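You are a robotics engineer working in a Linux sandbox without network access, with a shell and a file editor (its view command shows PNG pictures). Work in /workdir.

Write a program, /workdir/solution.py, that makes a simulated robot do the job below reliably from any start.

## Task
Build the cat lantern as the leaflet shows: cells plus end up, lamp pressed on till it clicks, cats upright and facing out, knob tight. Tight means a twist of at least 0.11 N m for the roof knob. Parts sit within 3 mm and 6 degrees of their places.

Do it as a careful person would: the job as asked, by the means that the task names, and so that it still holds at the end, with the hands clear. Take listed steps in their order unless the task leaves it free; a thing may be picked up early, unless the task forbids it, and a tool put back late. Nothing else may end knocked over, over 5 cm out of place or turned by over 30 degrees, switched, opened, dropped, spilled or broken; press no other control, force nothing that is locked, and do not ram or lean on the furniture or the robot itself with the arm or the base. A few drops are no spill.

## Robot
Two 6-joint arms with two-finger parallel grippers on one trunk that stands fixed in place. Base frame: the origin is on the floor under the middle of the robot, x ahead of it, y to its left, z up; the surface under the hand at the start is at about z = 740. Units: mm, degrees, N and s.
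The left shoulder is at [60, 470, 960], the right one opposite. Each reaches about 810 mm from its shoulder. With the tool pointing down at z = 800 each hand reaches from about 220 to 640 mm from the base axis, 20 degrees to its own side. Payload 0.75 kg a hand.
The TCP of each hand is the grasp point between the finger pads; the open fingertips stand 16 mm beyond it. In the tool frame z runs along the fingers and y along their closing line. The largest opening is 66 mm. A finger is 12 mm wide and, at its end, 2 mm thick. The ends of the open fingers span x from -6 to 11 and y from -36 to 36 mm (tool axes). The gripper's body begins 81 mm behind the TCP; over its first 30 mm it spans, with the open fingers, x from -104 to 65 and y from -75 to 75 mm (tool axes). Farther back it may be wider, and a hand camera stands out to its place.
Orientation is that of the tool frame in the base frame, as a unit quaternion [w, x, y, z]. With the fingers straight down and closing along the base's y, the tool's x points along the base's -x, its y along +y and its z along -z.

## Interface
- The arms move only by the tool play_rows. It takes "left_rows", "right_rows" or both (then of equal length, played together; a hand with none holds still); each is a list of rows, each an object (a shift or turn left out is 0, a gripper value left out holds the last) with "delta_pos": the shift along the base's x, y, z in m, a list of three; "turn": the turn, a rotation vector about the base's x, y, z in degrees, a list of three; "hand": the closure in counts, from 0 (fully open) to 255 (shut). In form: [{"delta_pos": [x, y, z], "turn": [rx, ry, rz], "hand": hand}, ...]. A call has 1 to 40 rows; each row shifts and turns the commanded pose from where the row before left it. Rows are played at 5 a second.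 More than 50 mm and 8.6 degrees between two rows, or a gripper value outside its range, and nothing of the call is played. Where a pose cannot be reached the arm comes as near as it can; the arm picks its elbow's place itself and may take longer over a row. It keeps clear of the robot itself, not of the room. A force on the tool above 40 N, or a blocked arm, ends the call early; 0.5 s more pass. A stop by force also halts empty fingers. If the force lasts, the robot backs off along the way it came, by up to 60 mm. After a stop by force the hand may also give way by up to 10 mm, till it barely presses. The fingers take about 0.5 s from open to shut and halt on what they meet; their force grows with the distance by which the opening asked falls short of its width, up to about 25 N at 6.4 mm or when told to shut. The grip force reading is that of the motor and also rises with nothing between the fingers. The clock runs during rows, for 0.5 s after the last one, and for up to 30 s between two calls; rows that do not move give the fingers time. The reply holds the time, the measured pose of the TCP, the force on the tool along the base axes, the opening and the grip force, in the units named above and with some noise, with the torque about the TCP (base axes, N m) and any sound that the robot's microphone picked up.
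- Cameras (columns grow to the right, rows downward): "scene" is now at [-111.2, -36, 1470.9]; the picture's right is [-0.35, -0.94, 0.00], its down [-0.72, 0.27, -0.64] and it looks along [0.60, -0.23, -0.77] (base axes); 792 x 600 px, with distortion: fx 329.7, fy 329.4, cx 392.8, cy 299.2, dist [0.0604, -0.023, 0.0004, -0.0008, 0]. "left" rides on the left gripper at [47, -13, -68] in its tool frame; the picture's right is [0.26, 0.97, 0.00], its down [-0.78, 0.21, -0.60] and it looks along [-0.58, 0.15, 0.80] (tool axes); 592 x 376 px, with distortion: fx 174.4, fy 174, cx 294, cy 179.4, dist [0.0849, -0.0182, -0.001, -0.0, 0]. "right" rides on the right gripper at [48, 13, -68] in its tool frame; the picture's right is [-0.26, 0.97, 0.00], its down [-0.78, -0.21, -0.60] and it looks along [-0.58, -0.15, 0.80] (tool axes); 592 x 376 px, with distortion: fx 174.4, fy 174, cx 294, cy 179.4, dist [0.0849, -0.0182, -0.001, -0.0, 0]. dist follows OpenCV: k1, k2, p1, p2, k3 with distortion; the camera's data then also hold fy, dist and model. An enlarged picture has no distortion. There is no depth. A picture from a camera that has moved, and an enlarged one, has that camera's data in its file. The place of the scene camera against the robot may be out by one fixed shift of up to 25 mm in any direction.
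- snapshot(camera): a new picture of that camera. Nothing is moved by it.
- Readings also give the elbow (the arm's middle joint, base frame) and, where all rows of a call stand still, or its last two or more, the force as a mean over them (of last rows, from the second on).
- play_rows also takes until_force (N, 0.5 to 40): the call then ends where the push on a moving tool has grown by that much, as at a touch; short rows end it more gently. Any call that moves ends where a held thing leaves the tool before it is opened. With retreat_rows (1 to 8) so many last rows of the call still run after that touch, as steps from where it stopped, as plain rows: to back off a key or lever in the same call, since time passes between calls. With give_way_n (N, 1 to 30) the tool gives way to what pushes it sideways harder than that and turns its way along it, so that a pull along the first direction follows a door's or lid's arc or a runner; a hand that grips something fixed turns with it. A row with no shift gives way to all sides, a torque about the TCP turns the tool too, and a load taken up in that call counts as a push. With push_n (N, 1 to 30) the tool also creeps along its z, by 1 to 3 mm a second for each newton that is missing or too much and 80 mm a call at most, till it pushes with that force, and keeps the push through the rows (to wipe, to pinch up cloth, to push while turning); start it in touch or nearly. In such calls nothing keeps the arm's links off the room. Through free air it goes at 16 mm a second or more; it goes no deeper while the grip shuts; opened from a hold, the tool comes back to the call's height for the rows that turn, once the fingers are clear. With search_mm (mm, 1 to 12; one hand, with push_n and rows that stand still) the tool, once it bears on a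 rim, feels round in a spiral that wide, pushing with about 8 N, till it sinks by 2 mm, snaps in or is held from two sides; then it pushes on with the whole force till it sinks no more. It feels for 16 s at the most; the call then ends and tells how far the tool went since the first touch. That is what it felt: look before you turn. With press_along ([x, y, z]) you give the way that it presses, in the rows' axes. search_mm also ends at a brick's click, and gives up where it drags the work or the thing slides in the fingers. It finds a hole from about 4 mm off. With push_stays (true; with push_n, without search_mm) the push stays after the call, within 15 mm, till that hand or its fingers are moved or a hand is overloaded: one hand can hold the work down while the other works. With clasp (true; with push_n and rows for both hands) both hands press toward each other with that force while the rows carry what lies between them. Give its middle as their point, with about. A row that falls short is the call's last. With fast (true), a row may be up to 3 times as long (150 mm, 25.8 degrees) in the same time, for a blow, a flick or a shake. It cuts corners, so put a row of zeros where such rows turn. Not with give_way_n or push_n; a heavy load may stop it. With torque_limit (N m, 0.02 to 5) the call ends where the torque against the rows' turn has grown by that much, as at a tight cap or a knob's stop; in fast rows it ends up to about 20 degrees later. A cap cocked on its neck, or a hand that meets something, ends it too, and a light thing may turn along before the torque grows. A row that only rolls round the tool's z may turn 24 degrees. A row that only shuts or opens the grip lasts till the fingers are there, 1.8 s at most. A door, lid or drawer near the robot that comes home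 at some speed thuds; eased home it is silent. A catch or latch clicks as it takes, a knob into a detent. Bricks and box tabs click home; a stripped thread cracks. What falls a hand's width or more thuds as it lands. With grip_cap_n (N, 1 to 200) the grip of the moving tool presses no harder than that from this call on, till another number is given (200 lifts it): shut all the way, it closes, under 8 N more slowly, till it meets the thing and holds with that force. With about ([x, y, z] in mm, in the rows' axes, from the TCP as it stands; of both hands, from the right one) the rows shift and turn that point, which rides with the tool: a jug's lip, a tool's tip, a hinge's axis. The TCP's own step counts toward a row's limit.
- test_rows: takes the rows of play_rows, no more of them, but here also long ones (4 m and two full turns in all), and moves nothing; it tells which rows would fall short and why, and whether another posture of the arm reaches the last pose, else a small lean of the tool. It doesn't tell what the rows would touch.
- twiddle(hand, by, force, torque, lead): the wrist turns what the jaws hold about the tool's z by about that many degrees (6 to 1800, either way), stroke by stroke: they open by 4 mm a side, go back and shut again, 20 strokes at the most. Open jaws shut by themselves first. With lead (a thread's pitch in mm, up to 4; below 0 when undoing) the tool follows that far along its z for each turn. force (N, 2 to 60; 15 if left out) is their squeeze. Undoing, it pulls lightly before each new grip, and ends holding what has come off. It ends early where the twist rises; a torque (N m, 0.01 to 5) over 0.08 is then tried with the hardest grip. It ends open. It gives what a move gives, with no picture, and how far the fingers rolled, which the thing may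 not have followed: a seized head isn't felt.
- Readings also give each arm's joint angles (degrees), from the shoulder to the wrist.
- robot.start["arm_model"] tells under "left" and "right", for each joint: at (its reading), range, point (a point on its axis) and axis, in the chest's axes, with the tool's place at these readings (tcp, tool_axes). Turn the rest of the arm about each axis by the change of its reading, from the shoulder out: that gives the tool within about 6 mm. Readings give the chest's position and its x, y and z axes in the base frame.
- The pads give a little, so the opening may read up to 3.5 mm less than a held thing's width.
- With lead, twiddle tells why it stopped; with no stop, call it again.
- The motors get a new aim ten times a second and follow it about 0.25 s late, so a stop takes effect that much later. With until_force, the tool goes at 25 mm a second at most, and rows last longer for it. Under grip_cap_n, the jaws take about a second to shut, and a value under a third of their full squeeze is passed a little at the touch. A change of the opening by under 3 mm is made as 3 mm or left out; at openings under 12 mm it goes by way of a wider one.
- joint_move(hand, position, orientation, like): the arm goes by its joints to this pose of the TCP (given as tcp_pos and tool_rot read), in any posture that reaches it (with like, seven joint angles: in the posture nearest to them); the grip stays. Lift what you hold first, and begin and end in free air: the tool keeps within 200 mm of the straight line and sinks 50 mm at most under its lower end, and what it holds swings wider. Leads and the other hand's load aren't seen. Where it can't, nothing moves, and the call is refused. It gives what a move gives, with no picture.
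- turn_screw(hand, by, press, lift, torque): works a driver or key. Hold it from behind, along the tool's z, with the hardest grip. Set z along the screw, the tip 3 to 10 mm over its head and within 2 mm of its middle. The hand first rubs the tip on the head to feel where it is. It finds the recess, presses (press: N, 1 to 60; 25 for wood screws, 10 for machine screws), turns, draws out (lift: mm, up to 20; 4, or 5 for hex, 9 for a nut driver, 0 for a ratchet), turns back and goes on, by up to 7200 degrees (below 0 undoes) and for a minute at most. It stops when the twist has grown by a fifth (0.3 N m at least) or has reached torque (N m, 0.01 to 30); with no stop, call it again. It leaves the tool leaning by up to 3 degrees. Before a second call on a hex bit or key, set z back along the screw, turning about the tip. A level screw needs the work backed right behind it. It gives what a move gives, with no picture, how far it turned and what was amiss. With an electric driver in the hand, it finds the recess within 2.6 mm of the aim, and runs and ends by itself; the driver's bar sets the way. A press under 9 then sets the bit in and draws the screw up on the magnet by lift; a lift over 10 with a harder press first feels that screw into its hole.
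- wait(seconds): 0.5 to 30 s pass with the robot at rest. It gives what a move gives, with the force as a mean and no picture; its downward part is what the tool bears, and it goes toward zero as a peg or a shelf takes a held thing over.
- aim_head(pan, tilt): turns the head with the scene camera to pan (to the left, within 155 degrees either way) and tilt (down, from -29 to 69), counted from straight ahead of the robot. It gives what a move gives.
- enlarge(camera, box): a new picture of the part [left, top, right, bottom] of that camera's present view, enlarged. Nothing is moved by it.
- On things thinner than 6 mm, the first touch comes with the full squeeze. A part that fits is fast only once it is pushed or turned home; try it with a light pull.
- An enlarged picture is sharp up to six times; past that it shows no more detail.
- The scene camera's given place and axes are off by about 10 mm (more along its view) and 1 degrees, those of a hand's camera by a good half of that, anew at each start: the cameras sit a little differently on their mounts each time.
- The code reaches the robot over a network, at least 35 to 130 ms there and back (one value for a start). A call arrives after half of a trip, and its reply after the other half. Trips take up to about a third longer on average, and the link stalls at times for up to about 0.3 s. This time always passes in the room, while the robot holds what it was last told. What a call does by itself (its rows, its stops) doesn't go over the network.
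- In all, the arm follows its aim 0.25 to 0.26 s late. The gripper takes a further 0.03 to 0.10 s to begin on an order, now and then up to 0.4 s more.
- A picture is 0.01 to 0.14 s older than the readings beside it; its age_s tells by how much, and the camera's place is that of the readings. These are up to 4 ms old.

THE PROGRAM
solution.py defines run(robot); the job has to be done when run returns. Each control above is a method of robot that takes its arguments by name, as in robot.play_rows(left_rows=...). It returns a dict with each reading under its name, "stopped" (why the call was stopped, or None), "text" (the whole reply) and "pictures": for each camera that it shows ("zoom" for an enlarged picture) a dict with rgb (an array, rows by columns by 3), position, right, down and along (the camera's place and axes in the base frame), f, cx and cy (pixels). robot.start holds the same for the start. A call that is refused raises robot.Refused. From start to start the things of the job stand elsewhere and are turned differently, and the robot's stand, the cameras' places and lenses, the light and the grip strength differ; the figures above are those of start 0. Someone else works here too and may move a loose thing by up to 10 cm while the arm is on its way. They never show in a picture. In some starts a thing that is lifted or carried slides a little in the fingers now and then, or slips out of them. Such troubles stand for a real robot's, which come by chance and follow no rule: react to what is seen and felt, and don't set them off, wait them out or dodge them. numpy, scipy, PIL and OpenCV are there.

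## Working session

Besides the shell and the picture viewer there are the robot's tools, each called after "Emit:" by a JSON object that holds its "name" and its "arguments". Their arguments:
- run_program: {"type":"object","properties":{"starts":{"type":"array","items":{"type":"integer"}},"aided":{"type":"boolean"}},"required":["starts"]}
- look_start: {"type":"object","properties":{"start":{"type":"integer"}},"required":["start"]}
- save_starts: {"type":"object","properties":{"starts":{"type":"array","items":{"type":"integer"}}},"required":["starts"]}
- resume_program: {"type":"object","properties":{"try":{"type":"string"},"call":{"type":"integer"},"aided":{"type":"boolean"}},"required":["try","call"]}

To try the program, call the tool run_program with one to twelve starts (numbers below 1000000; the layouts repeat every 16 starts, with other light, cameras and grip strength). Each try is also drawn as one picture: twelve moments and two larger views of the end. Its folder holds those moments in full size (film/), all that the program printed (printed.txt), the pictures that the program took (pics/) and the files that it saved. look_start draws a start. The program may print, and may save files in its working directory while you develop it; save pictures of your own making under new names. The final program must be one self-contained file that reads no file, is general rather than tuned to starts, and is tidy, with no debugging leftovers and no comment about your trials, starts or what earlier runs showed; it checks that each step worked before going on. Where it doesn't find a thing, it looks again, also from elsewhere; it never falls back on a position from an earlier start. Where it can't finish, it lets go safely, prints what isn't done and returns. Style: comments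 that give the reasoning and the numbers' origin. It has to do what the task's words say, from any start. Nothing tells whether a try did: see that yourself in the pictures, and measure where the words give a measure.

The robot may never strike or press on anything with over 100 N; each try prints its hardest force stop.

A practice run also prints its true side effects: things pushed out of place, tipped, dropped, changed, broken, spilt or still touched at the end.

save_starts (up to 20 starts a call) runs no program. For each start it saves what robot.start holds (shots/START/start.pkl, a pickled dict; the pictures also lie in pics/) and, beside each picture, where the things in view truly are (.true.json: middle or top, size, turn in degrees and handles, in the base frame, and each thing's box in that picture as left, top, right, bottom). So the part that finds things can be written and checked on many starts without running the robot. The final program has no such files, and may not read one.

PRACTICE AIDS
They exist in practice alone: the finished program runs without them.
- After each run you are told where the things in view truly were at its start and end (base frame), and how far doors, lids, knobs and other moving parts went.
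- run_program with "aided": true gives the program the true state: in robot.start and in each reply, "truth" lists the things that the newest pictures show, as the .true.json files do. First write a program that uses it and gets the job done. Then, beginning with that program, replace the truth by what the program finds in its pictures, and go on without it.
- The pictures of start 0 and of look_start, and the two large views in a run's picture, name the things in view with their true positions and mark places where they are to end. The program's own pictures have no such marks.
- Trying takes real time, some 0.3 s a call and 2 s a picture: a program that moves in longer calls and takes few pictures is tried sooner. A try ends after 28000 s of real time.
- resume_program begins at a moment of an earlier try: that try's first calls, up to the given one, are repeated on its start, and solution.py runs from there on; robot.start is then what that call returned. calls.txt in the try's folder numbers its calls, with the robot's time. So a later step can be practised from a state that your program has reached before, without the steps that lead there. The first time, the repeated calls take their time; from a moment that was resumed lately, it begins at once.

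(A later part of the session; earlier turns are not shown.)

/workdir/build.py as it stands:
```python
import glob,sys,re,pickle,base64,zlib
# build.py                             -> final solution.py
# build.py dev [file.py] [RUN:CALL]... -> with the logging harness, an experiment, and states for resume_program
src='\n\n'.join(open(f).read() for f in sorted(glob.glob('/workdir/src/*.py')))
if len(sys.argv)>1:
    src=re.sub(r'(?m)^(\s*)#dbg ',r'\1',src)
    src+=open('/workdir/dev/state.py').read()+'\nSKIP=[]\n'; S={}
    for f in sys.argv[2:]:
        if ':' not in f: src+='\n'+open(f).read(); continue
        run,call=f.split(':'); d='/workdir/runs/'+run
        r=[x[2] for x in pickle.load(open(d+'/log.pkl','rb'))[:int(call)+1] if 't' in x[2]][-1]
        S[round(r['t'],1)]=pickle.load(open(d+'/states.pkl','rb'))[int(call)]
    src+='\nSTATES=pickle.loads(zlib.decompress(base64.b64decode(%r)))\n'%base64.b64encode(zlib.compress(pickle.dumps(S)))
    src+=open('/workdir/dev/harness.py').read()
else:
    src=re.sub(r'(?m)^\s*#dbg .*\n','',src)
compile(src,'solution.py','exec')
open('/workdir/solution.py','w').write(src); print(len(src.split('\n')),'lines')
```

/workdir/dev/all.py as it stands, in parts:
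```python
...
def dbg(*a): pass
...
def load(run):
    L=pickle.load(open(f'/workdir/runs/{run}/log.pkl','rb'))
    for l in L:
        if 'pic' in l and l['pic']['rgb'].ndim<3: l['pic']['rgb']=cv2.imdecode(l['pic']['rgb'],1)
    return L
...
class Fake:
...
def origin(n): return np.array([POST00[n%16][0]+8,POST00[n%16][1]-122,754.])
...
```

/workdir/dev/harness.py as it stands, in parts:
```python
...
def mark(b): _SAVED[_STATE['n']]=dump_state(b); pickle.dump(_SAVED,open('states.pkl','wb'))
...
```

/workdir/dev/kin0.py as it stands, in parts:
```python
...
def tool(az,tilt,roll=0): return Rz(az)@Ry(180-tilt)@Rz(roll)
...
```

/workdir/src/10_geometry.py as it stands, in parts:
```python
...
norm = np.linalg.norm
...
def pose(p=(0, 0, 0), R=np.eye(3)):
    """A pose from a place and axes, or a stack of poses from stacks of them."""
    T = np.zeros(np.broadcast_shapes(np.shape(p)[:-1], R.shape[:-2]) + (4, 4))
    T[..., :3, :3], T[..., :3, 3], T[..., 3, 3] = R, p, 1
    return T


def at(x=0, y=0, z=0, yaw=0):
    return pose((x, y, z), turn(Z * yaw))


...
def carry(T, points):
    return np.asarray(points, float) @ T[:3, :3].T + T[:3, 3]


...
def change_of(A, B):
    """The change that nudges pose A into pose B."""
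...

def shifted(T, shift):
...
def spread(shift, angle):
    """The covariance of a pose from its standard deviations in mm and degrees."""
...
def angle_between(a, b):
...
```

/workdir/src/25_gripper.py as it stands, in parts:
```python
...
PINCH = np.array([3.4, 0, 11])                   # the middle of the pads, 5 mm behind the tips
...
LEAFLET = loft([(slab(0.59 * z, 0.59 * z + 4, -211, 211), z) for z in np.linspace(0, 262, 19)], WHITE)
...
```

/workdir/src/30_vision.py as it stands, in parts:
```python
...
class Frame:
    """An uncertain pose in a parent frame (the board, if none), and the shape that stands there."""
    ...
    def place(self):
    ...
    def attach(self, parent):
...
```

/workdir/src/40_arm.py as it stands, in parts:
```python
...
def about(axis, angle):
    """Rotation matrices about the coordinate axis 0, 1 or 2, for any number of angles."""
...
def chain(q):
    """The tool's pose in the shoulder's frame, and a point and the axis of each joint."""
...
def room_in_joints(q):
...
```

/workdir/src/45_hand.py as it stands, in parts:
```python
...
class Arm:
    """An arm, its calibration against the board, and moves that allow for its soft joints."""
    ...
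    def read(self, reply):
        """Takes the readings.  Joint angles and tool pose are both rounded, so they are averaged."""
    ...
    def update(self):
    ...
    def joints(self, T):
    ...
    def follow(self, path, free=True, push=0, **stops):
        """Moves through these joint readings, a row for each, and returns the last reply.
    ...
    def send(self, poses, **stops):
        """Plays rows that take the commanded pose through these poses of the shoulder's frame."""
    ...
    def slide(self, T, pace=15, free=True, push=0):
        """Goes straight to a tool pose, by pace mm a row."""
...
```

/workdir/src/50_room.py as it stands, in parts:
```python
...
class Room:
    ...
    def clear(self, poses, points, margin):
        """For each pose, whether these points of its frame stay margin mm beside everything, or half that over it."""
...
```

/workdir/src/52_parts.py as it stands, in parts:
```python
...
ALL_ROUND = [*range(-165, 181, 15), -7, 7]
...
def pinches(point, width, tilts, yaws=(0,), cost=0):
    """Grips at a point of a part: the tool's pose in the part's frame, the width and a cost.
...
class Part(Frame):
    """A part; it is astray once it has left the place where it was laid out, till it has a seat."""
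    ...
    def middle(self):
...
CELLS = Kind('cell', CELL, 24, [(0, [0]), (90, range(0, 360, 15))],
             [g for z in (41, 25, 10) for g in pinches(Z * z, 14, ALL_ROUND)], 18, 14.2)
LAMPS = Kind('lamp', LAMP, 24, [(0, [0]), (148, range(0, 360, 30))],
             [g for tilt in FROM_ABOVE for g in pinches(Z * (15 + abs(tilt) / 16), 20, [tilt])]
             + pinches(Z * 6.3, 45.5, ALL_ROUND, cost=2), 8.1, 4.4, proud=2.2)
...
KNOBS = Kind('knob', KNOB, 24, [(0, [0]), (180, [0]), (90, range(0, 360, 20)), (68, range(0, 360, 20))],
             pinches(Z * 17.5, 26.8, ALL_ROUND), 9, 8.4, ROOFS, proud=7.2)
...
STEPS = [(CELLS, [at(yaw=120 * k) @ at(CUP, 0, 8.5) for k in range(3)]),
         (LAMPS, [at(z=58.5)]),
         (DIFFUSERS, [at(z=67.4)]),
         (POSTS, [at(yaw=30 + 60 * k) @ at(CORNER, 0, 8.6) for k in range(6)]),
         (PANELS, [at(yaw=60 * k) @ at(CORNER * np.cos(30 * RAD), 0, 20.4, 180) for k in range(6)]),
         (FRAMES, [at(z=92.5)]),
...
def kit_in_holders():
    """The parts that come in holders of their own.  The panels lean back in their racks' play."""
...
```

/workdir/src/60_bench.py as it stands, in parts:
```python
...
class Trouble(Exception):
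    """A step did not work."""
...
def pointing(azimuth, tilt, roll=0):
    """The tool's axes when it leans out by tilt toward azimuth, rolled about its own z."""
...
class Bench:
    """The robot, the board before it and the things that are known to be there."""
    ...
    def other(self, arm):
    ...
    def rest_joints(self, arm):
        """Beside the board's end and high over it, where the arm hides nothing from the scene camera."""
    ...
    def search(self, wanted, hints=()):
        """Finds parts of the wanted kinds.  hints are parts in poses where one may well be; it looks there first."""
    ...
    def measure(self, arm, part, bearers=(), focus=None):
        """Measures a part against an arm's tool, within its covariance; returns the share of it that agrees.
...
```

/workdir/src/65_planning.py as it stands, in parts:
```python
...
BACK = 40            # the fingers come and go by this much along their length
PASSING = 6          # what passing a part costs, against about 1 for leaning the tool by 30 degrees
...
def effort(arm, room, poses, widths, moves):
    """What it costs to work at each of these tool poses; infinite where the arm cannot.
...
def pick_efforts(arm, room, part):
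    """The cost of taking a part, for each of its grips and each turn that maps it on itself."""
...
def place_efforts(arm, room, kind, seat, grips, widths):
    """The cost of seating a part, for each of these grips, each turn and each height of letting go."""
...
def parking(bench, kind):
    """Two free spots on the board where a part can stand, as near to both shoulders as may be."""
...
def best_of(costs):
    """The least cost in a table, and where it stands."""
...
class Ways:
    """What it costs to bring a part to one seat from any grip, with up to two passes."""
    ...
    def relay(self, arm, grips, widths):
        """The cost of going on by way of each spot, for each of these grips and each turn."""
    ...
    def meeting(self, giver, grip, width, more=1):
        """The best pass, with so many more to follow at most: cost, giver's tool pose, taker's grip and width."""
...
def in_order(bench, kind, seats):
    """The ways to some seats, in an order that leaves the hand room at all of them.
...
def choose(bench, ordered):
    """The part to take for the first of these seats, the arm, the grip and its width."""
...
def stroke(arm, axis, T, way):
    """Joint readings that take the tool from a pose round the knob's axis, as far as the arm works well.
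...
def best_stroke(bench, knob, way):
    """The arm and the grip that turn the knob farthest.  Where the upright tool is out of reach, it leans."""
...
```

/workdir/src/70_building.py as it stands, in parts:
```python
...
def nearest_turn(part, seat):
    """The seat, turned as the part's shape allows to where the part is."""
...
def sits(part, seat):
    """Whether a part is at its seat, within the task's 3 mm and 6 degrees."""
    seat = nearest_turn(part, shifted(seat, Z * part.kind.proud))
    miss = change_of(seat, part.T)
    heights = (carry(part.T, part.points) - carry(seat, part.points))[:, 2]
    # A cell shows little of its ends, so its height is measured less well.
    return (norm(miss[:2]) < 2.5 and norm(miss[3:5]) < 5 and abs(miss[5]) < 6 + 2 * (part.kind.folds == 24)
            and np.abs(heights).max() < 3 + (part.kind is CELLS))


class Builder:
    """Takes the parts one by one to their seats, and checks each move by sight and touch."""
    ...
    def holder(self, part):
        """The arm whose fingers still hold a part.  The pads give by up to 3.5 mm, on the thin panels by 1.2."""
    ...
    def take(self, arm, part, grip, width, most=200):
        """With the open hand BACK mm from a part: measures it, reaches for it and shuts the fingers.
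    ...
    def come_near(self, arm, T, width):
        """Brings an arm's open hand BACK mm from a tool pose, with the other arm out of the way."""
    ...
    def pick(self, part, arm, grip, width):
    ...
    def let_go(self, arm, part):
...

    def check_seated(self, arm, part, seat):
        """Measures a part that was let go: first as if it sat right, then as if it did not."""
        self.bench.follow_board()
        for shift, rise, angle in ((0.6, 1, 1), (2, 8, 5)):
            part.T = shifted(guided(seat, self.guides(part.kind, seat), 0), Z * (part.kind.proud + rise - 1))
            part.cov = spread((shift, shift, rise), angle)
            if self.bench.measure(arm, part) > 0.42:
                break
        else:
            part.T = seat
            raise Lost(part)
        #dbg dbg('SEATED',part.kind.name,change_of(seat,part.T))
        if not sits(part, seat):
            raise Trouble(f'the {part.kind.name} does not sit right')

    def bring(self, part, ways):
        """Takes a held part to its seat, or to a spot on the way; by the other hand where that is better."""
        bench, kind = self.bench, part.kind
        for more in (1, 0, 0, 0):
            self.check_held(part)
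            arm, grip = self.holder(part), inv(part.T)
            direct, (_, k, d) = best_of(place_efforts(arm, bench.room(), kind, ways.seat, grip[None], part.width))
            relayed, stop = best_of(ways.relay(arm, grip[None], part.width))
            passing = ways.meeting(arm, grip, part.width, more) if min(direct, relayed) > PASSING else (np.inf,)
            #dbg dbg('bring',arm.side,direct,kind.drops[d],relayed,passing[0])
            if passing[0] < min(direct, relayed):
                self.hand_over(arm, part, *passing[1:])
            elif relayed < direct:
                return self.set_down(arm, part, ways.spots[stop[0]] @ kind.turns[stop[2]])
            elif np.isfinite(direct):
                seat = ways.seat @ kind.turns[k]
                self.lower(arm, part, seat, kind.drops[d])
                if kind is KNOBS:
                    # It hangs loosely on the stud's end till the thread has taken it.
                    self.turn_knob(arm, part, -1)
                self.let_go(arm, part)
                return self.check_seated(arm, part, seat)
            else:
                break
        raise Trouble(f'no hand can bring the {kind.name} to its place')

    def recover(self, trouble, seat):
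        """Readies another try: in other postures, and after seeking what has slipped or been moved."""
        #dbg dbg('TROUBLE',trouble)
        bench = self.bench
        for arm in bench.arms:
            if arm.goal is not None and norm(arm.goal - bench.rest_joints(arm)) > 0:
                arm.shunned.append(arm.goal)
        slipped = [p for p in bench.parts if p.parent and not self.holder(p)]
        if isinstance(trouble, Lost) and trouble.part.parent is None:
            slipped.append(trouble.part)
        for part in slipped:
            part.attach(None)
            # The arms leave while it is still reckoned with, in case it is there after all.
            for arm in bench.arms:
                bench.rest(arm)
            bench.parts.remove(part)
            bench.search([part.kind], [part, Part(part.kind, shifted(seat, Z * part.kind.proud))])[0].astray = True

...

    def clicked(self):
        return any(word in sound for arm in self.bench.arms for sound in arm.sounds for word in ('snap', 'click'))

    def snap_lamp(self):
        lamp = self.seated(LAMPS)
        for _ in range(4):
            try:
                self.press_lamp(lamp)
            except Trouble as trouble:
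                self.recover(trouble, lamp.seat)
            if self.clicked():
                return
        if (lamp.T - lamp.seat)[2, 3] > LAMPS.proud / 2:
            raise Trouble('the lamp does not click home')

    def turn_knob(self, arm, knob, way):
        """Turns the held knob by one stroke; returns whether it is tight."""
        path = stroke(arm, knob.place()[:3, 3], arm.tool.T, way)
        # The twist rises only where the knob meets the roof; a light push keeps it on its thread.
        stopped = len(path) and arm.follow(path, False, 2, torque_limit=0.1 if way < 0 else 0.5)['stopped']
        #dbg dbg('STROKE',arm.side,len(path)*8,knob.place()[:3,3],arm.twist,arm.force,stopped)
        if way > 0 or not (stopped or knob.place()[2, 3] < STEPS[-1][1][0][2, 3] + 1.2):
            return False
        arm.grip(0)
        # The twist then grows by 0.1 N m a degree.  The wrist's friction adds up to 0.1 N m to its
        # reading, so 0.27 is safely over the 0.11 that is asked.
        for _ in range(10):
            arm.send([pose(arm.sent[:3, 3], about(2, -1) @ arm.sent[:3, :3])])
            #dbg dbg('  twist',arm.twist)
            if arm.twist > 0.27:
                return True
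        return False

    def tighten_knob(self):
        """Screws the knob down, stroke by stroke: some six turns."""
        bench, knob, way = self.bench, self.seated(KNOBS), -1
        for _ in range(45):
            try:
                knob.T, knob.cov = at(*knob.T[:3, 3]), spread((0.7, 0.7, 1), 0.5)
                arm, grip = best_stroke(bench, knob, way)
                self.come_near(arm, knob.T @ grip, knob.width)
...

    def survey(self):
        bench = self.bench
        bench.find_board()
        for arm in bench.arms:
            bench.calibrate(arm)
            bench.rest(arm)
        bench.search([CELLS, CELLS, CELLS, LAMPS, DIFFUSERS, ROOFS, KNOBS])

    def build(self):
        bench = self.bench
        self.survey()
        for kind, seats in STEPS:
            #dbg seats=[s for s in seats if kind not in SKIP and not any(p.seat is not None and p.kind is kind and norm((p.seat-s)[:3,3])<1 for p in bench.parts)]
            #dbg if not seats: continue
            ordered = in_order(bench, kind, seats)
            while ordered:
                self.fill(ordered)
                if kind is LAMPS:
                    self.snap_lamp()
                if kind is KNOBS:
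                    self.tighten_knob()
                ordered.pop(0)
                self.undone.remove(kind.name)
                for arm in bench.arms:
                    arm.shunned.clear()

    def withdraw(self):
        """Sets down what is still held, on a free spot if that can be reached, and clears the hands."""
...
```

```bash
cd /workdir && python - <<'E'
def sub(f,a,b,n=1):
    s=open(f).read(); assert s.count(a)>=1,(f,a); open(f,'w').write(s.replace(a,b) if n==0 else s.replace(a,b,n))
f='src/70_building.py'
sub(f,'''    seat = nearest_turn(part, shifted(seat, Z * part.kind.proud))
    miss = change_of(seat, part.T)
    heights = (carry(part.T, part.points) - carry(seat, part.points))[:, 2]
    # A cell shows little of its ends, so its height is measured less well.
    return (norm(miss[:2]) < 2.5 and norm(miss[3:5]) < 5 and abs(miss[5]) < 6 + 2 * (part.kind.folds == 24)
            and np.abs(heights).max() < 3 + (part.kind is CELLS))
''','''    kind, seat = part.kind, nearest_turn(part, seat)
    miss = change_of(seat, part.T)
    heights = (carry(part.T, part.points) - carry(seat, part.points))[:, 2] - kind.proud / 2
    # A cell shows little of its ends, so its height is measured less well.
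    return (norm(miss[:2]) < 2.5 and norm(miss[3:5]) < 5 and (abs(miss[5]) < 6 or kind.folds == 24)
            and np.abs(heights).max() < 3 + kind.proud / 2 + (kind is CELLS))
''')
sub(f,"self.turn_knob(arm, part, -1)","self.turn_knob(arm, part, seat, -1)")
s=open(f).read()
a=s.index('    def recover('); b=s.index('    def survey(')
s=s[:a]+'''    def clicked(self):
        return any(word in sound for arm in self.bench.arms for sound in arm.sounds for word in ('snap', 'click'))

    def snap_lamp(self, lamp, seat):
        """Presses ever harder on the lamp's disc, with a fingertip on each side of its boss, till it clicks."""
        bench = self.bench
        # The disc is 8.9 mm thick, and the tips stand 16 mm beyond the TCP.
        turns = np.array([pointing(azimuth, tilt, roll - azimuth) for tilt in (0, 2, 4, 7, 11)
                          for azimuth in range(0, 360, 30 if tilt else 360) for roll in range(0, 360, 15)])
        poses = pose(carry(lamp.T, Z * 8.9) - turns @ [PINCH[0], 0, 16], turns)
        costs = np.array([effort(arm, bench.room([lamp]), poses, 16, [(0, 0, True), (0, BACK, True)]) for arm in bench.arms])
        cost, (a, k) = best_of(costs + angle_between(turns[..., 2], -Z) / 2)
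        if np.isinf(cost):
            raise Trouble('no hand reaches the lamp from above')
        arm, before = bench.arms[a], lamp.T
        #dbg dbg('UPON',arm.side,cost,angle_between(poses[k,:3,2],-Z))
        self.come_near(arm, poses[k], 16)
        lamp.cov = spread((0.7, 0.7, 1.5), 1)
        bench.measure(arm, lamp)
        touch = shifted(poses[k], (lamp.T - before)[:3, 3])
        arm.slide(touch @ at(z=-14), 8)
        arm.slide(touch, 4, free=False)
        # Push fits take up to 45 N.
        for force in range(16, 49, 4):
            stopped = arm.follow([arm.joints(touch @ at(z=1))] * 4, False, force)['stopped']
            #dbg dbg('  press',force,change_of(touch,arm.tool.T)[:3],arm.force,arm.sounds)
            if stopped or self.clicked():
                break
        arm.slide(touch @ at(z=-BACK), 8, free=False)
        self.check_seated(arm, lamp, seat, 0)
        if not self.clicked() and (force < 36 or (lamp.T - seat)[2, 3] > LAMPS.proud / 3):
            raise Trouble('the lamp does not click home')

    def turn_knob(self, arm, knob, seat, way):
        """Turns the held knob by one stroke; returns whether it is tight."""
        path = stroke(arm, knob.place()[:3, 3], arm.tool.T, way)
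        # The twist rises only where the knob meets the roof; a light push keeps it on its thread.
        stopped = len(path) and arm.follow(path, False, 2, torque_limit=0.1 if way < 0 else 0.5)['stopped']
        #dbg dbg('STROKE',arm.side,len(path)*8,knob.place()[:3,3],arm.twist,arm.force,stopped)
        if way > 0 or not (stopped or (knob.place() - seat)[2, 3] < 1.2):
            return False
        arm.grip(0)
        # The twist then grows by 0.1 N m a degree.  The wrist's friction adds up to 0.1 N m to its
        # reading, so 0.27 is safely over the 0.11 that is asked.
        for _ in range(10):
            arm.send([pose(arm.sent[:3, 3], about(2, -1) @ arm.sent[:3, :3])])
            #dbg dbg('  twist',arm.twist)
            if arm.twist > 0.27:
                return True
        return False

    def tighten_knob(self, knob, seat):
        """Screws the knob down, stroke by stroke: some six turns."""
        bench, way, knob.width = self.bench, -1, KNOBS.widths[0]
        for _ in range(40):
            knob.T, knob.cov = at(*knob.T[:3, 3]), spread((0.7, 0.7, 1), 0.5)
            arm, grip = best_stroke(bench, knob, way)
            self.come_near(arm, knob.T @ grip, knob.width)
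            # At 12 N the pads slip on the knob at about 0.2 N m, which spares the thread.
            knob.T, knob.parent = self.take(arm, knob, grip, knob.width, 12 if way < 0 else 200), arm.tool
            tight = self.turn_knob(arm, knob, seat, way)
            self.let_go(arm, knob)
            if tight:
                self.check_seated(arm, knob, seat, (knob.T - seat)[2, 3])
                if (knob.T - seat)[2, 3] < 2.5:
                    return
            # If it is tight but high, it has gone on askew and is backed off by a stroke.
            way = 1 if tight else -1
        raise Trouble('the knob does not get tight')

    def recover(self, trouble):
        """Readies another try, in other postures.  Returns a part that has slipped or been moved, if any."""
        #dbg dbg('TROUBLE',trouble)
        bench = self.bench
        for arm in bench.arms:
            if arm.goal is not None and norm(arm.goal - bench.rest_joints(arm)) > 0:
                arm.shunned.append(arm.goal)
        for part in bench.parts:
            if not self.holder(part) and (part.parent or isinstance(trouble, Lost) and part is trouble.part):
                part.attach(None)
                bench.parts.remove(part)
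                return part
        return None

    def advance(self, ordered):
        """Takes a part a stage nearer to the first of these seats; returns whether it is there and fast."""
        bench, kind, seat = self.bench, ordered[0].kind, ordered[0].seat
        astray = [p for p in bench.parts if p.kind is kind and p.astray]
        for part in astray:
            if part.parent is None and sits(part, seat):
                if kind is LAMPS and not self.clicked():
                    self.snap_lamp(part, seat)
                if kind is KNOBS:
                    self.tighten_knob(part, seat)
                part.seat, part.astray = nearest_turn(part, seat), False
                return True
        ways = Ways(bench, kind, seat, bench.room(astray), parking(bench, kind) if kind.stands else [])
        part = next((p for p in astray if p.parent), None)
        if part is None:
            part, *how = choose(bench, [ways] + ordered[1:])
            #dbg dbg('CHOSE',kind.name,part.middle(),how[0].side,'tilt',angle_between(how[1][:3,2],-Z),carry(how[1],PINCH))
            self.pick(part, *how)
        self.bring(part, ways)
        return False

    def fill(self, ordered):
        """Puts a part in the first of these seats.  What has slipped or been moved is sought anew."""
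        kind, lost, reason = ordered[0].kind, None, None
        #dbg mark(self.bench)
        for _ in range(12):
            try:
                if lost:
                    fallen_in = Part(kind, shifted(ordered[0].seat, Z * kind.proud))
                    self.bench.search([kind], [lost, fallen_in])[0].astray, lost = True, None
                if self.advance(ordered):
                    return
            except Trouble as trouble:
                lost, reason = self.recover(trouble) or lost, trouble
        raise reason or Trouble(f'a {kind.name} does not get to its seat')

'''+s[b:]
open(f,'w').write(s)
sub(f,'''                if kind is LAMPS:
                    self.snap_lamp()
                if kind is KNOBS:
                    self.tighten_knob()
''','')
sub(f,'''    def check_seated(self, arm, part, seat):
        """Measures a part that was let go: first as if it sat right, then as if it did not."""''','''    def check_seated(self, arm, part, seat, height):
        """Measures a part that was let go: first as if it sat right, this high over its seat, then as if it did not."""''')
sub(f,"Z * (part.kind.proud + rise - 1))","Z * (height + rise - 1))")
sub(f,"return self.check_seated(arm, part, seat)","return self.check_seated(arm, part, seat, kind.proud)")
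E
python build.py
cat > dev/p2.py <<'E'
from all import *
K={k.name:k for k,_ in STEPS}
LEAF=[(176,-24,4),(184,100,6.6),(197,13,10.4),(194,36,4.7),(192,36,6.2),(197,39,-9.6),(159,-30,1.3),(176,96,-5.6),(196,106,-4.1),(167,4,2.4),(172,-20,1.3),(164,-26,-2.2),(191,16,7.8),(184,25,-1),(197,64,-6.4),(162,-12,-2.4)]
def bench(n):
    b=Bench(Fake(n)); o=origin(n); b.deck.T=at(*-o)
    for a in b.arms: a.stand=b.deck.T@a.shoulder; a.q=b.rest_joints(a); a.update()
    b.parts=kit_in_holders()+[Part(K[k],T) for k,T,r in pickle.load(open('lab%d.pkl'%n,'rb'))]
    if n==4: b.parts.append(Part(CELLS,at(124,335)))
    if n==11: b.parts.append(Part(CELLS,at(134,320)))
    b.leaflet=Frame(at(*LEAF[n][:2],-13,LEAF[n][2]),shape=LEAFLET)
    return b
def tilt(G): return '%.0f@%.0f'%(angle_between(G[:3,2],-Z)*(-1 if G[2,0]>0.01 else 1),carry(G,PINCH)[2])
def sim(n,only=None):
    b=bench(n); t0=time.time(); out=[]; passes=0; relays=0
    for kind,seats in STEPS[:int(os.environ.get('N',8))]:
        seats=list(seats); line=[]
        ordered=in_order(b,kind,seats)
        while ordered:
            seat=ordered[0].seat; s=''
            for stage in range(4):
                astray=[p for p in b.parts if p.astray]
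                ways=Ways(b,kind,seat,b.room(astray),parking(b,kind) if kind.stands else [])
                try: part,arm,G,w=choose(b,[ways]+ordered[1:])
                except Trouble as e:
                    s+='FAIL(%s)'%[round(float(c.min()),1) for c in ways.hoped[0].values()]; part=[p for p in b.parts if p.kind is kind and p.seat is None][0]; break
                s+=arm.side[0].upper()+tilt(G); pc=pick_efforts(arm,b.room([part]),part); i=np.abs(kind.turns@kind.grips[:,None]-G).sum((2,3)).argmin(); s+='(%.1f)'%pc.ravel()[i]
                part.attach(arm.tool); part.astray=True; again=False
                for hop in range(3):
                    room=b.room(); c,ix=best_of(place_efforts(arm,room,kind,seat,G[None],np.array([w])))
                    r,st=best_of(ways.relay(arm,G[None],w))
                    m=ways.meeting(arm,G,w,int(hop==0)) if min(c,r)>PASSING else (np.inf,)
                    if m[0]<min(c,r): arm=b.other(arm); _,_,G,w=m; s+='[%.1f]>'%m[0]+arm.side[0].upper()+tilt(G); passes+=1
                    elif r<c: part.parent=None; part.T=ways.spots[st[0]]@kind.turns[st[2]]; s+=' v '; again=True; relays+=1; break
                    else: s+=' =%.1f e%d'%(c,arm.joints(shifted(seat,Z*kind.entry)@kind.turns[ix[1]]@G)[2])+('^%d'%kind.drops[ix[2]] if ix[2] else ''); break
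                if not again: break
            line.append(s)
            part.parent=None; part.T=seat; part.seat=seat; part.astray=False; ordered.pop(0)
        out.append(kind.name[:4]+': '+', '.join(line))
    if kind is KNOBS:
        part.T=shifted(seat,Z*7); arm,G=best_stroke(b,part,-1); out[-1]+=' stroke %s %s %d'%(arm.side,tilt(G),8*len(stroke(arm,part.T[:3,3],part.T@G,-1)))
    print(n,'%.0fs'%(time.time()-t0),'passes',passes,'relays',relays,'\n   '+'\n   '.join([' | '.join(out[:3]),*out[3:5],' | '.join(out[5:])]),flush=True)
if __name__=='__main__':
    for n in map(int,sys.argv[1:]): sim(n)
E
cd dev; export OMP_NUM_THREADS=1 OPENBLAS_NUM_THREADS=1; (python p2.py 0 1 2 3 4 5 6 7 > p2a.txt 2>&1 &) ; timeout 560 python p2.py 8 9 10 11 12 13 14 15 > p2b.txt 2>&1; cat p2a.txt p2b.txt
```

```text
2160 lines
0 73s passes 1 relays 3 
   cell: L7@41(0.9) v R0@41(0.0) =0.2 e71, L0@41(0.0) v R0@41(0.0) =0.2 e69, L0@41(0.0) v R0@41(0.0) =0.0 e78 | lamp: L30@17(0.5) =1.0 e64 | diff: R0@9(0.0) =0.0 e72
   post: L15@74(0.5) =0.3 e59, L30@74(1.0) =1.1 e61, L30@74(1.3) =1.1 e61, L15@74(0.3) =0.3 e60, R15@50(0.3) =0.5 e82, R30@74(1.0) =1.2 e113
   pane: L22@61(1.0) =2.1 e49, L-37@61(2.0) =5.0 e48^8, L-45@61(2.5) =4.4 e57^16, L30@61(1.4) =1.2 e61, R52@62(4.4) =6.0 e112^16, L-37@26(2.2)[9.1]>R30@61 =1.9 e102
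   top : R0@6(0.0) =0.0 e75 | roof: R0@42(0.1) =0.1 e67 | knob: R7@18(0.1) =0.1 e73 stroke right 0@18 320
1 63s passes 8 relays 2 
   cell: L7@41(0.1) v R7@41(0.1) =0.3 e62, L-15@25(0.7) v R7@41(0.1) =0.2 e61, L90@10(1.1)[6.5]>R0@41 =0.1 e64 | lamp: R30@17(1.1) =1.1 e95 | diff: L180@9(0.0)[6.9]>R7@9 =0.1 e67
   post: R30@74(1.0) =1.1 e78, L45@74(2.7) =2.4 e60, R30@50(1.6) =1.4 e71, R-45@74(4.7) =2.6 e78, R30@74(1.4) =1.2 e102, L45@74(2.4) =2.5 e61
   pane: L15@61(0.5)[19.5]>R90@26[12.9]>L60@61 =6.2 e56^16, L-15@44(1.4)[12.8]>R52@62 =5.9 e75^16, L-37@44(2.4)[8.7]>R30@61 =1.9 e86, L-45@26(3.1)[7.7]>R22@61 =1.2 e55, L-52@62(4.8) =7.4 e48^16, L75@62(7.4)[9.6]>R7@62 =2.3 e57
   top : R7@6(0.1) =0.1 e68 | roof: R7@42(0.1) =0.1 e62 | knob: R7@18(0.3) =0.2 e59 stroke right 0@18 320
2 66s passes 4 relays 2 
   cell: L0@10(0.1) v R15@41(0.3) =1.6 e53, L0@41(0.0) v R15@41(0.3) =1.5 e56, L90@10(2.6)[6.5]>R7@41 =0.1 e61 | lamp: R7@15(0.1) =0.5 e53 | diff: R30@9(1.9) =1.7 e85
   post: R45@74(2.5) =2.6 e80, L30@74(1.4) =1.1 e56, R30@74(1.4) =1.4 e61, L30@74(1.1) =1.1 e59, R45@74(2.4) =2.8 e104, L45@74(2.6) =2.5 e57
   pane: L37@61(3.4) =5.1 e45, L-7@44(1.1)[13.9]>R60@62 =6.9 e73^16, L-37@26(2.4)[9.1]>R30@61 =1.9 e75, L-52@61(3.5) =6.9 e47^16, L-7@44(1.1)[15.2]>R60@62 =8.2 e111^16, L-45@61(2.7) =4.6 e55^16
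   top : R0@6(0.0) =0.2 e61 | roof: R15@42(0.3) =0.3 e61 | knob: R15@18(0.3) =0.3 e58 stroke right 16@18 120
3 63s passes 4 relays 0 
   cell: L-30@41(1.1) =2.3 e58, L15@41(0.3) =1.5 e53, L90@10(1.2)[6.5]>R7@41 =0.1 e61 | lamp: R-15@16(0.5) =0.7 e57 | diff: R-45@9(2.7) =3.4 e60
   post: L30@74(1.0) =1.0 e65, L15@74(0.3) =0.4 e58, R30@74(2.7) =1.3 e69, L7@50(0.1) =0.2 e55, L30@74(1.0) =1.3 e63, L30@74(1.2) =2.6 e48
   pane: L-45@61(2.5) =4.5 e55^16, L22@61(1.0) =0.8 e55, L-37@61(1.9)[23.7]>R150@44[17.1]>L37@61 =10.4 e36^8, L37@61(2.0) =2.5 e59, L-30@44(1.7)[10.2]>R37@61 =2.6 e90^8, L22@61(0.9) =0.9 e55
   top : R7@6(0.1) =0.2 e57 | roof: R15@42(0.4) =0.3 e60 | knob: L30@18(1.4) =1.1 e62 stroke right 25@18 144
4 61s passes 3 relays 3 
   cell: L0@41(23.9) v R15@41(0.3) =1.6 e53, L7@41(0.1) v R15@41(0.3) =1.5 e56, R30@41(1.1) =1.0 e90 | lamp: R15@16(0.9) =0.3 e67 | diff: L7@9(0.3) v R15@9(0.3) =0.3 e66
   post: R45@74(2.5) =2.6 e80, L30@74(1.4) =1.1 e56, R30@74(1.4) =1.4 e61, L30@74(1.1) =1.1 e59, R45@74(2.4) =2.8 e104, L45@74(2.6) =2.5 e57
   pane: L37@61(3.4) =5.1 e45, L-7@44(1.1)[13.9]>R60@62 =6.9 e73^16, L-37@26(2.4)[9.1]>R30@61 =1.9 e75, L-52@61(3.5) =6.9 e47^16, L-7@44(1.1)[15.2]>R60@62 =8.2 e111^16, L-45@61(2.7) =4.6 e55^16
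   top : R0@6(0.0) =0.2 e61 | roof: R15@42(0.4) =0.3 e61 | knob: R30@18(1.6) =1.0 e80 stroke right 16@18 120
5 59s passes 1 relays 0 
   cell: R30@41(1.0) =1.5 e99, R-30@41(1.7) =1.2 e65, R0@41(0.0) =0.1 e99 | lamp: R0@15(0.0) =0.0 e95 | diff: R0@9(0.0) =0.0 e94
   post: R15@74(0.3) =0.3 e116, R30@74(1.0) =1.1 e109, R7@74(0.2) =0.1 e95, R15@74(0.3) =0.3 e112, R0@74(0.0) =0.1 e108, R7@50(0.3) =0.1 e92
   pane: R37@61(2.2) =2.7 e86, R-45@61(3.6) =4.1 e85^16, R22@61(1.6) =1.0 e62, L-52@61(3.5) =5.5 e53^16, R-52@61(5.5) =5.1 e130^16, L-45@26(3.2)[9.2]>R-30@61 =2.5 e57^8
   top : R0@6(0.1) =0.0 e95 | roof: R0@42(0.0) =0.0 e90 | knob: R-15@18(1.3) =0.3 e71 stroke right 0@18 320
6 66s passes 6 relays 3 
   cell: L7@41(0.1) v R7@41(0.1) =0.3 e62, L7@41(0.1) v R7@41(0.1) =0.2 e61, L7@41(0.1) v R7@41(0.1) =0.1 e73 | lamp: R30@17(1.1) =1.1 e95 | diff: R7@9(0.1) =0.1 e67
   post: R30@74(1.0) =1.1 e78, L45@74(2.7) =2.4 e60, R30@50(1.6) =1.4 e71, R-45@74(4.7) =2.6 e78, R30@74(1.4) =1.2 e102, L45@74(2.4) =2.5 e61
   pane: L15@61(0.5)[19.5]>R90@26[12.9]>L60@61 =6.2 e56^16, L-15@44(1.4)[12.8]>R52@62 =5.9 e75^16, L-37@44(2.4)[8.7]>R30@61 =1.9 e86, L-45@26(3.1)[7.7]>R22@61 =1.2 e55, L-52@62(4.8) =7.4 e48^16, L75@62(7.4)[9.6]>R7@62 =2.3 e57
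   top : R7@6(0.1) =0.1 e68 | roof: R7@42(0.2) =0.1 e62 | knob: R7@18(0.1) =0.2 e59 stroke right 0@18 320
7 56s passes 3 relays 0 
   cell: R30@41(2.2) =1.5 e96, R-15@41(2.3) =0.3 e72, L-75@10(2.8)[6.6]>R0@41 =0.1 e96 | lamp: R0@15(0.0) =0.0 e92 | diff: R0@9(0.0) =0.0 e91
   post: R0@74(0.1) =0.1 e82, R15@74(0.3) =0.3 e111, R15@50(0.3) =0.3 e113, R7@74(0.2) =0.1 e90, R7@74(0.3) =0.1 e112, R30@74(1.1) =1.0 e106
   pane: R37@61(2.4) =2.7 e89, R22@61(1.0) =1.0 e59, R-45@61(2.9) =4.1 e75^16, R-52@62(6.9) =5.7 e121^16, L-37@26(2.4)[9.1]>R22@62 =2.2 e109^16, L-52@26(3.9)[8.0]>R-22@61 =1.3 e59
   top : R0@6(0.1) =0.0 e90 | roof: R0@42(0.0) =0.0 e87 | knob: R0@18(0.4) =0.0 e85 stroke right 0@18 320
8 70s passes 6 relays 0 
   cell: L30@41(1.5) =1.1 e59, L-90@25(0.9)[9.0]>R7@41 =0.2 e63, L-90@25(3.9)[8.9]>R15@41 =0.3 e85 | lamp: R30@17(1.2) =1.0 e96 | diff: R0@9(0.0) =0.1 e58
   post: L30@74(1.1) =1.3 e59, R30@74(1.1) =1.0 e80, R-30@74(2.4) =1.4 e65, L30@74(1.0) =1.1 e70, R30@26(2.2) =1.3 e105, L30@74(1.3) =1.7 e51
   pane: L-30@61(1.7) =3.0 e52^8, L-22@61(0.9)[19.9]>R60@44[13.3]>L60@61 =6.7 e52^16, L-37@26(2.4)[9.1]>R30@61 =1.9 e84, L-45@61(2.7) =5.4 e50^16, L30@61(1.4) =3.0 e47, L-37@26(2.2)[9.0]>R30@61 =1.8 e93
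   top : R0@6(0.0) =0.0 e61 | roof: R7@42(0.3) =0.1 e63 | knob: R7@18(0.1) =0.1 e61 stroke right 0@18 312
9 58s passes 2 relays 1 
   cell: R30@41(1.0) =1.5 e99, L90@10(2.6)[6.6]>R0@41 =0.1 e92, R15@41(0.3) =0.3 e113 | lamp: L30@17(0.4) v R0@15(0.0) =0.0 e95 | diff: R7@9(0.3) =0.1 e101
   post: R15@74(0.3) =0.3 e116, R30@74(1.0) =1.1 e109, R7@74(0.2) =0.1 e95, R15@74(0.3) =0.3 e112, R0@74(0.0) =0.1 e108, R7@50(0.3) =0.1 e92
   pane: R37@61(2.2) =2.7 e86, R-45@61(3.6) =4.1 e85^16, R22@61(1.6) =1.0 e62, L-52@61(3.5) =5.5 e53^16, R-52@61(5.5) =5.1 e130^16, L-45@26(3.2)[9.2]>R-30@61 =2.5 e57^8
   top : R0@6(0.1) =0.0 e95 | roof: R0@42(0.0) =0.0 e90 | knob: R0@18(0.0) =0.0 e87 stroke right 0@18 320
10 59s passes 1 relays 0 
   cell: L-30@41(1.1) =1.5 e58, L15@41(0.3) =0.3 e66, R7@41(0.1) =0.1 e73 | lamp: L30@17(0.5) =1.0 e79 | diff: R7@9(0.1) =0.1 e66
   post: L15@50(0.3) =0.3 e56, L7@74(0.1) =0.2 e62, L30@74(1.3) =1.0 e60, L7@74(0.1) =0.1 e65, L30@74(1.0) =1.1 e60, L15@74(0.4) =0.3 e57
   pane: L30@61(1.5) =1.7 e53, L-7@61(0.2) =2.2 e47, L15@61(0.7) =0.4 e58, L30@61(1.4) =1.9 e59, L-37@44(2.2)[8.7]>R30@61 =1.9 e92, L15@61(0.6) =0.4 e59
   top : R0@6(0.0) =0.1 e61 | roof: R7@42(0.2) =0.1 e61 | knob: R7@18(0.1) =0.3 e58 stroke right 0@18 312
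11 80s passes 9 relays 2 
   cell: L7@41(0.8) v R0@41(0.0) =0.2 e72, L15@41(4.3) v R0@41(0.0) =0.1 e69, L90@10(2.6)[6.5]>R0@41 =0.1 e78 | lamp: R-15@16(0.6) =0.5 e63 | diff: R0@9(0.0) =0.0 e72
   post: R30@74(1.0) =1.1 e90, R30@50(1.5) =1.4 e77, R15@74(0.3) =0.3 e99, R30@74(1.3) =1.1 e99, L30@74(1.2) =1.4 e53, R30@50(1.5) =1.5 e104
   pane: R52@61(4.2) =5.1 e65^8, L-30@61(1.3)[29.1]>R-105@44[22.4]>L-60@62[9.0]>R15@62, L37@61(1.9)[22.9]>R52@26[16.4]>L60@62[8.8]>R-7@62, L-45@61(2.7) =5.0 e52^16, L-37@26(2.4)[9.1]>R30@61 =1.9 e96, L60@62(5.1)[9.9]>R-7@62 =3.0 e52
   top : R0@6(0.0) =0.0 e73 | roof: R0@42(0.1) =0.0 e67 | knob: R0@18(0.1) =0.0 e64 stroke right 0@18 320
12 58s passes 3 relays 0 
   cell: L-30@41(1.3) =2.3 e58, L15@41(0.3) =1.5 e53, R7@41(0.1) =0.1 e61 | lamp: R15@16(0.3) =0.3 e66 | diff: R15@9(0.3) =0.3 e66
   post: L30@74(1.0) =1.0 e65, L15@74(0.3) =0.4 e58, R30@74(2.7) =1.3 e69, L7@50(0.1) =0.2 e55, L30@74(1.0) =1.3 e63, L30@74(1.2) =2.6 e48
   pane: L-45@61(2.5) =4.5 e55^16, L22@61(1.0) =0.8 e55, L-37@61(1.9)[23.7]>R150@44[17.1]>L37@61 =10.4 e36^8, L37@61(2.0) =2.5 e59, L-30@44(1.7)[10.2]>R37@61 =2.6 e90^8, L22@61(0.9) =0.9 e55
   top : R7@6(0.1) =0.2 e57 | roof: R15@42(0.4) =0.3 e60 | knob: R15@18(0.3) =0.3 e58 stroke right 25@18 144
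13 78s passes 8 relays 2 
   cell: L15@41(4.6) v R0@41(0.0) =0.2 e72, L0@41(0.0) v R0@41(0.0) =0.1 e69, R15@41(0.7) =0.3 e95 | lamp: R7@15(0.1) =0.1 e81 | diff: R0@9(0.0) =0.0 e72
   post: R30@74(1.0) =1.1 e90, R30@50(1.5) =1.4 e77, R15@74(0.3) =0.3 e99, R30@74(1.3) =1.1 e99, L30@74(1.2) =1.4 e53, R30@50(1.5) =1.5 e104
   pane: R52@61(4.2) =5.1 e65^8, L-30@61(1.3)[29.1]>R-105@44[22.4]>L-60@62[9.0]>R15@62, L37@61(1.9)[22.9]>R52@26[16.4]>L60@62[8.8]>R-7@62, L-45@61(2.7) =5.0 e52^16, L-37@26(2.4)[9.1]>R30@61 =1.9 e96, L60@62(5.1)[9.9]>R-7@62 =3.0 e52
   top : R0@6(0.0) =0.0 e73 | roof: R0@42(0.0) =0.0 e67 | knob: R30@18(1.5) =1.0 e100 stroke right 0@18 320
14 52s passes 6 relays 0 
   cell: R30@41(1.1) =1.5 e74, R15@41(0.4) =0.5 e78, L-90@25(0.9)[8.9]>R7@41 =0.2 e83 | lamp: R0@15(0.1) =0.0 e69 | diff: R0@9(0.0) =0.0 e69
   post: R30@74(1.1) =1.0 e87, R30@50(2.3) =1.4 e80, R30@74(1.3) =1.0 e95, R30@74(1.4) =1.1 e108, R15@74(0.3) =0.5 e97, R45@50(2.4) =3.3 e120
   pane: R52@61(4.4) =5.1 e71^8, L-7@44(2.9)[14.0]>R60@62 =6.9 e83^16, L-45@44(3.6)[7.6]>R22@61 =1.0 e65, L-30@26(1.9)[10.3]>R30@62 =2.9 e96^8, L-37@26(2.5)[9.0]>R30@61 =1.8 e96, L60@62(9.9)[13.0]>R-7@62 =6.0 e43
   top : R0@6(0.1) =0.0 e68 | roof: R0@42(0.0) =0.0 e64 | knob: R7@18(0.1) =0.1 e71 stroke right 0@18 312
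15 60s passes 3 relays 0 
   cell: L-30@41(1.2) =2.3 e58, L15@41(0.4) =1.5 e53, R15@41(0.6) =0.3 e73 | lamp: R15@16(0.3) =0.3 e66 | diff: R15@9(0.3) =0.3 e66
   post: L30@74(1.0) =1.0 e65, L15@74(0.3) =0.4 e58, R30@74(2.7) =1.3 e69, L7@50(0.1) =0.2 e55, L30@74(1.0) =1.3 e63, L30@74(1.2) =2.6 e48
   pane: L-45@61(2.5) =4.5 e55^16, L22@61(1.0) =0.8 e55, L-37@61(1.9)[23.7]>R150@44[17.1]>L37@61 =10.4 e36^8, L37@61(2.0) =2.5 e59, L-30@44(1.7)[10.2]>R37@61 =2.6 e90^8, L22@61(0.9) =0.9 e55
   top : R7@6(0.1) =0.2 e57 | roof: R15@42(0.4) =0.3 e60 | knob: R15@18(0.5) =0.3 e58 stroke right 25@18 144
```

```bash
cd /workdir && python - <<'E'
def sub(f,a,b,n=1):
    s=open(f).read(); assert s.count(a)>=1,(f,a); open(f,'w').write(s.replace(a,b) if n==0 else s.replace(a,b,n))
sub('src/52_parts.py',"for g in pinches(Z * z, 14, ALL_ROUND)], 18, 14.2)","for g in pinches(Z * z, 14, ALL_ROUND)]\n             + pinches(Z * 45, 14, range(-15, 16, 5), cost=1), 18, 14.2)")
E
cat > dev/p3.py <<'E'
# kinematic dry run of the whole Builder on the 16 layouts (perfect arm, perfect sight)
exec(open('p2.py').read().split('def sim')[0])
OUT=[]; V=os.environ.get('V')
def dbg(*a):
    s=' '.join(('%.1f'%x if isinstance(x,(float,np.floating)) else str(x)) for x in a)
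    if V: print(s)
    if a[0] in('TROUBLE','GAVE UP') or 'NARROW' in s: OUT.append(CUR[0]+': '+s[:14]+s[-40:].split(']')[-1])
    if a[0]=='CHOSE': CUR[0]=a[1]
CUR=['']; ROWS=[0]
def mark(b): pass
def follow(s,path,free=True,push=0,**k):
    s.q=np.array(path[-1]); ROWS[0]+=len(path)+5.5; s.update(); s.force=0; s.sent=chain(s.q)[0]
    if room_in_joints(s.q)<-5: OUT.append('JOINT %s %s'%(CUR[0],s.q))
    if push>23: s.sounds.append('snap')
    return {'stopped':None}
def grip(s,width,most=200):
    s.width=width if width else s.last; s.update(); ROWS[0]+=6
def send(s,poses,**k): s.twist=1
Arm.follow,Arm.grip,Arm.send=follow,grip,send
_take=Builder.take
def take(s,arm,part,g,w,most=200): arm.last=w; return _take(s,arm,part,g,w,most)
Builder.take=take
_ho=Builder.hand_over
def ho(s,*a): N['pass']+=1; return _ho(s,*a)
Builder.hand_over=ho
_cs=Builder.check_seated
Bench.measure=lambda *a,**k:1; Bench.follow_board=lambda s:None; Builder.survey=lambda s:None
SKIP=[K[k] for k in os.environ.get('SKIP','').split(',') if k]
for n in map(int,sys.argv[1:]):
    t=time.time(); OUT.clear(); N={'pass':0}; ROWS[0]=0
    B=Builder(Fake(n)); B.bench=bench(n)
    for a in B.bench.arms: a.force=0
    try: B.build(); B.withdraw()
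    except Trouble as e: OUT.append('GAVE UP %s'%e)
    print(n,'%.0fs'%(time.time()-t),N,'sim %.0f'%(ROWS[0]/5),OUT,flush=True)
E
cd dev; export OMP_NUM_THREADS=1 OPENBLAS_NUM_THREADS=1; (python p3.py 0 1 2 3 4 5 6 7 > p2a.txt 2>&1 &) ; timeout 570 python p3.py 8 9 10 11 12 13 14 15 > p2b.txt 2>&1; cat p2a.txt p2b.txt | cut -c1-900
```

```text
Traceback (most recent call last):
  File "/workdir/dev/p3.py", line 33, in <module>
    try: B.build(); B.withdraw()
         ~~~~~~~^^
  File "/workdir/src/70_building.py", line 374, in build
    #dbg seats=[s for s in seats if kind not in SKIP and not any(p.seat is not None and p.kind is kind and norm((p.seat-s)[:3,3])<1 for p in bench.parts)]
NameError: name 'SKIP' is not defined
Traceback (most recent call last):
  File "/workdir/dev/p3.py", line 33, in <module>
    try: B.build(); B.withdraw()
         ~~~~~~~^^
  File "/workdir/src/70_building.py", line 374, in build
    #dbg seats=[s for s in seats if kind not in SKIP and not any(p.seat is not None and p.kind is kind and norm((p.seat-s)[:3,3])<1 for p in bench.parts)]
NameError: name 'SKIP' is not defined
```

```bash
cd /workdir/dev; sed -i "s/^exec(open('p2.py').read().split('def sim')\[0\])/exec(open('all.py').read()); exec(open('p2.py').read().split('def sim')[0].replace('from all import *',''))/" p3.py; export OMP_NUM_THREADS=1 OPENBLAS_NUM_THREADS=1; (python p3.py 0 1 2 3 4 5 6 7 > p2a.txt 2>&1 &) ; timeout 570 python p3.py 8 9 10 11 12 13 14 15 > p2b.txt 2>&1; cat p2a.txt p2b.txt | cut -c1-900
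```

```text
0 85s {'pass': 1} sim 973 []
1 76s {'pass': 8} sim 1097 []
2 73s {'pass': 4} sim 1130 []
3 72s {'pass': 4} sim 1044 ['panel: travel right 1 NARROW']
4 72s {'pass': 3} sim 1141 []
5 65s {'pass': 1} sim 848 []
6 75s {'pass': 6} sim 1059 []
8 79s {'pass': 6} sim 998 []
9 66s {'pass': 2} sim 907 []
10 66s {'pass': 1} sim 870 []
11 89s {'pass': 9} sim 1097 []
12 69s {'pass': 3} sim 1009 ['panel: travel right 1 NARROW']
13 90s {'pass': 8} sim 1062 []
14 60s {'pass': 6} sim 960 []
```

```bash
cd /workdir; cat dev/p2a.txt | tail -1; python build.py dev 013_start21:770
```

```text
6 75s {'pass': 6} sim 1059 []
2267 lines
```

Emit:
{"name": "resume_program", "arguments": {"try": "013_start21", "call": 770}}

```text
start 21: the program ran to its end; ended at 1304 s after 173 calls; force stops 0; side effects: none; picture: runs/017_start21/film.png
truly, at the start (base frame, mm): alkaline cell middle [247.0, 170.0, 765.0], turned 5.0 degrees; alkaline cell middle [337.0, 119.0, 779.0], turned 29.0 degrees; alkaline cell middle [267.0, -149.0, 779.0], turned -145.0 degrees; lamp diffuser middle [345.0, -324.0, 763.0], turned 51.0 degrees; corner post middle [382.0, -8.0, 801.0], turned -90.0 degrees; corner post middle [382.0, -58.0, 801.0], turned -90.0 degrees; corner post middle [437.0, -8.0, 801.0], turned -90.0 degrees; corner post middle [437.0, -58.0, 801.0], turned -90.0 degrees; corner post middle [492.0, -8.0, 801.0], turned -90.0 degrees; corner post middle [492.0, -58.0, 801.0], turned -90.0 degrees; cat panel middle [383.0, 145.0, 789.0], turned -90.0 degrees; cat panel middle [383.0, 65.0, 789.0], turned -90.0 degrees; cat panel middle [438.0, 145.0, 789.0], turned -90.0 degrees; cat panel middle [438.0, 65.0, 789.0], turned -90.0 degrees;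 cat panel middle [493.0, 145.0, 789.0], turned -90.0 degrees; cat panel middle [493.0, 65.0, 789.0], turned -90.0 degrees
truly, at the end (base frame, mm): corner post middle [436.0, -209.0, 808.0], turned -152.0 degrees; corner post middle [392.0, -126.0, 808.0], turned -152.0 degrees; corner post middle [344.0, -151.0, 808.0], turned -92.0 degrees; corner post middle [342.0, -205.0, 808.0], turned -152.0 degrees; corner post middle [388.0, -234.0, 808.0], turned -92.0 degrees; cat panel middle [365.0, -220.0, 809.0], turned -32.0 degrees; cat panel middle [412.0, -222.0, 809.0], turned 27.0 degrees; cat panel middle [368.0, -139.0, 809.0], turned -153.0 degrees; cat panel middle [343.0, -178.0, 809.0], turned -93.0 degrees; top frame middle [390.0, -180.0, 850.0], turned -92.0 degrees; lantern roof middle [390.0, -180.0, 875.0], turned -94.0 degrees; roof knob middle [390.0, -180.0, 908.0], turned 58.0 degrees; lantern base middle [390.0, -180.0, 787.0], turned -92.0 degrees; teal t-shirt middle [542.0, -733.0, 784.0], its own corners (two of the hem, then the upper outer ends) [[550.0, -827.0, 743.0], [523.0, -723.0, 742.0], [671.0, -814.0, 752.0], [483.0, -802.0, 741.0]], the middle of its top edge [575.0, -623.0, 745.0], 12% lying open
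The lantern is built.
1303.6 #173 END real 1355 cpu 19
```

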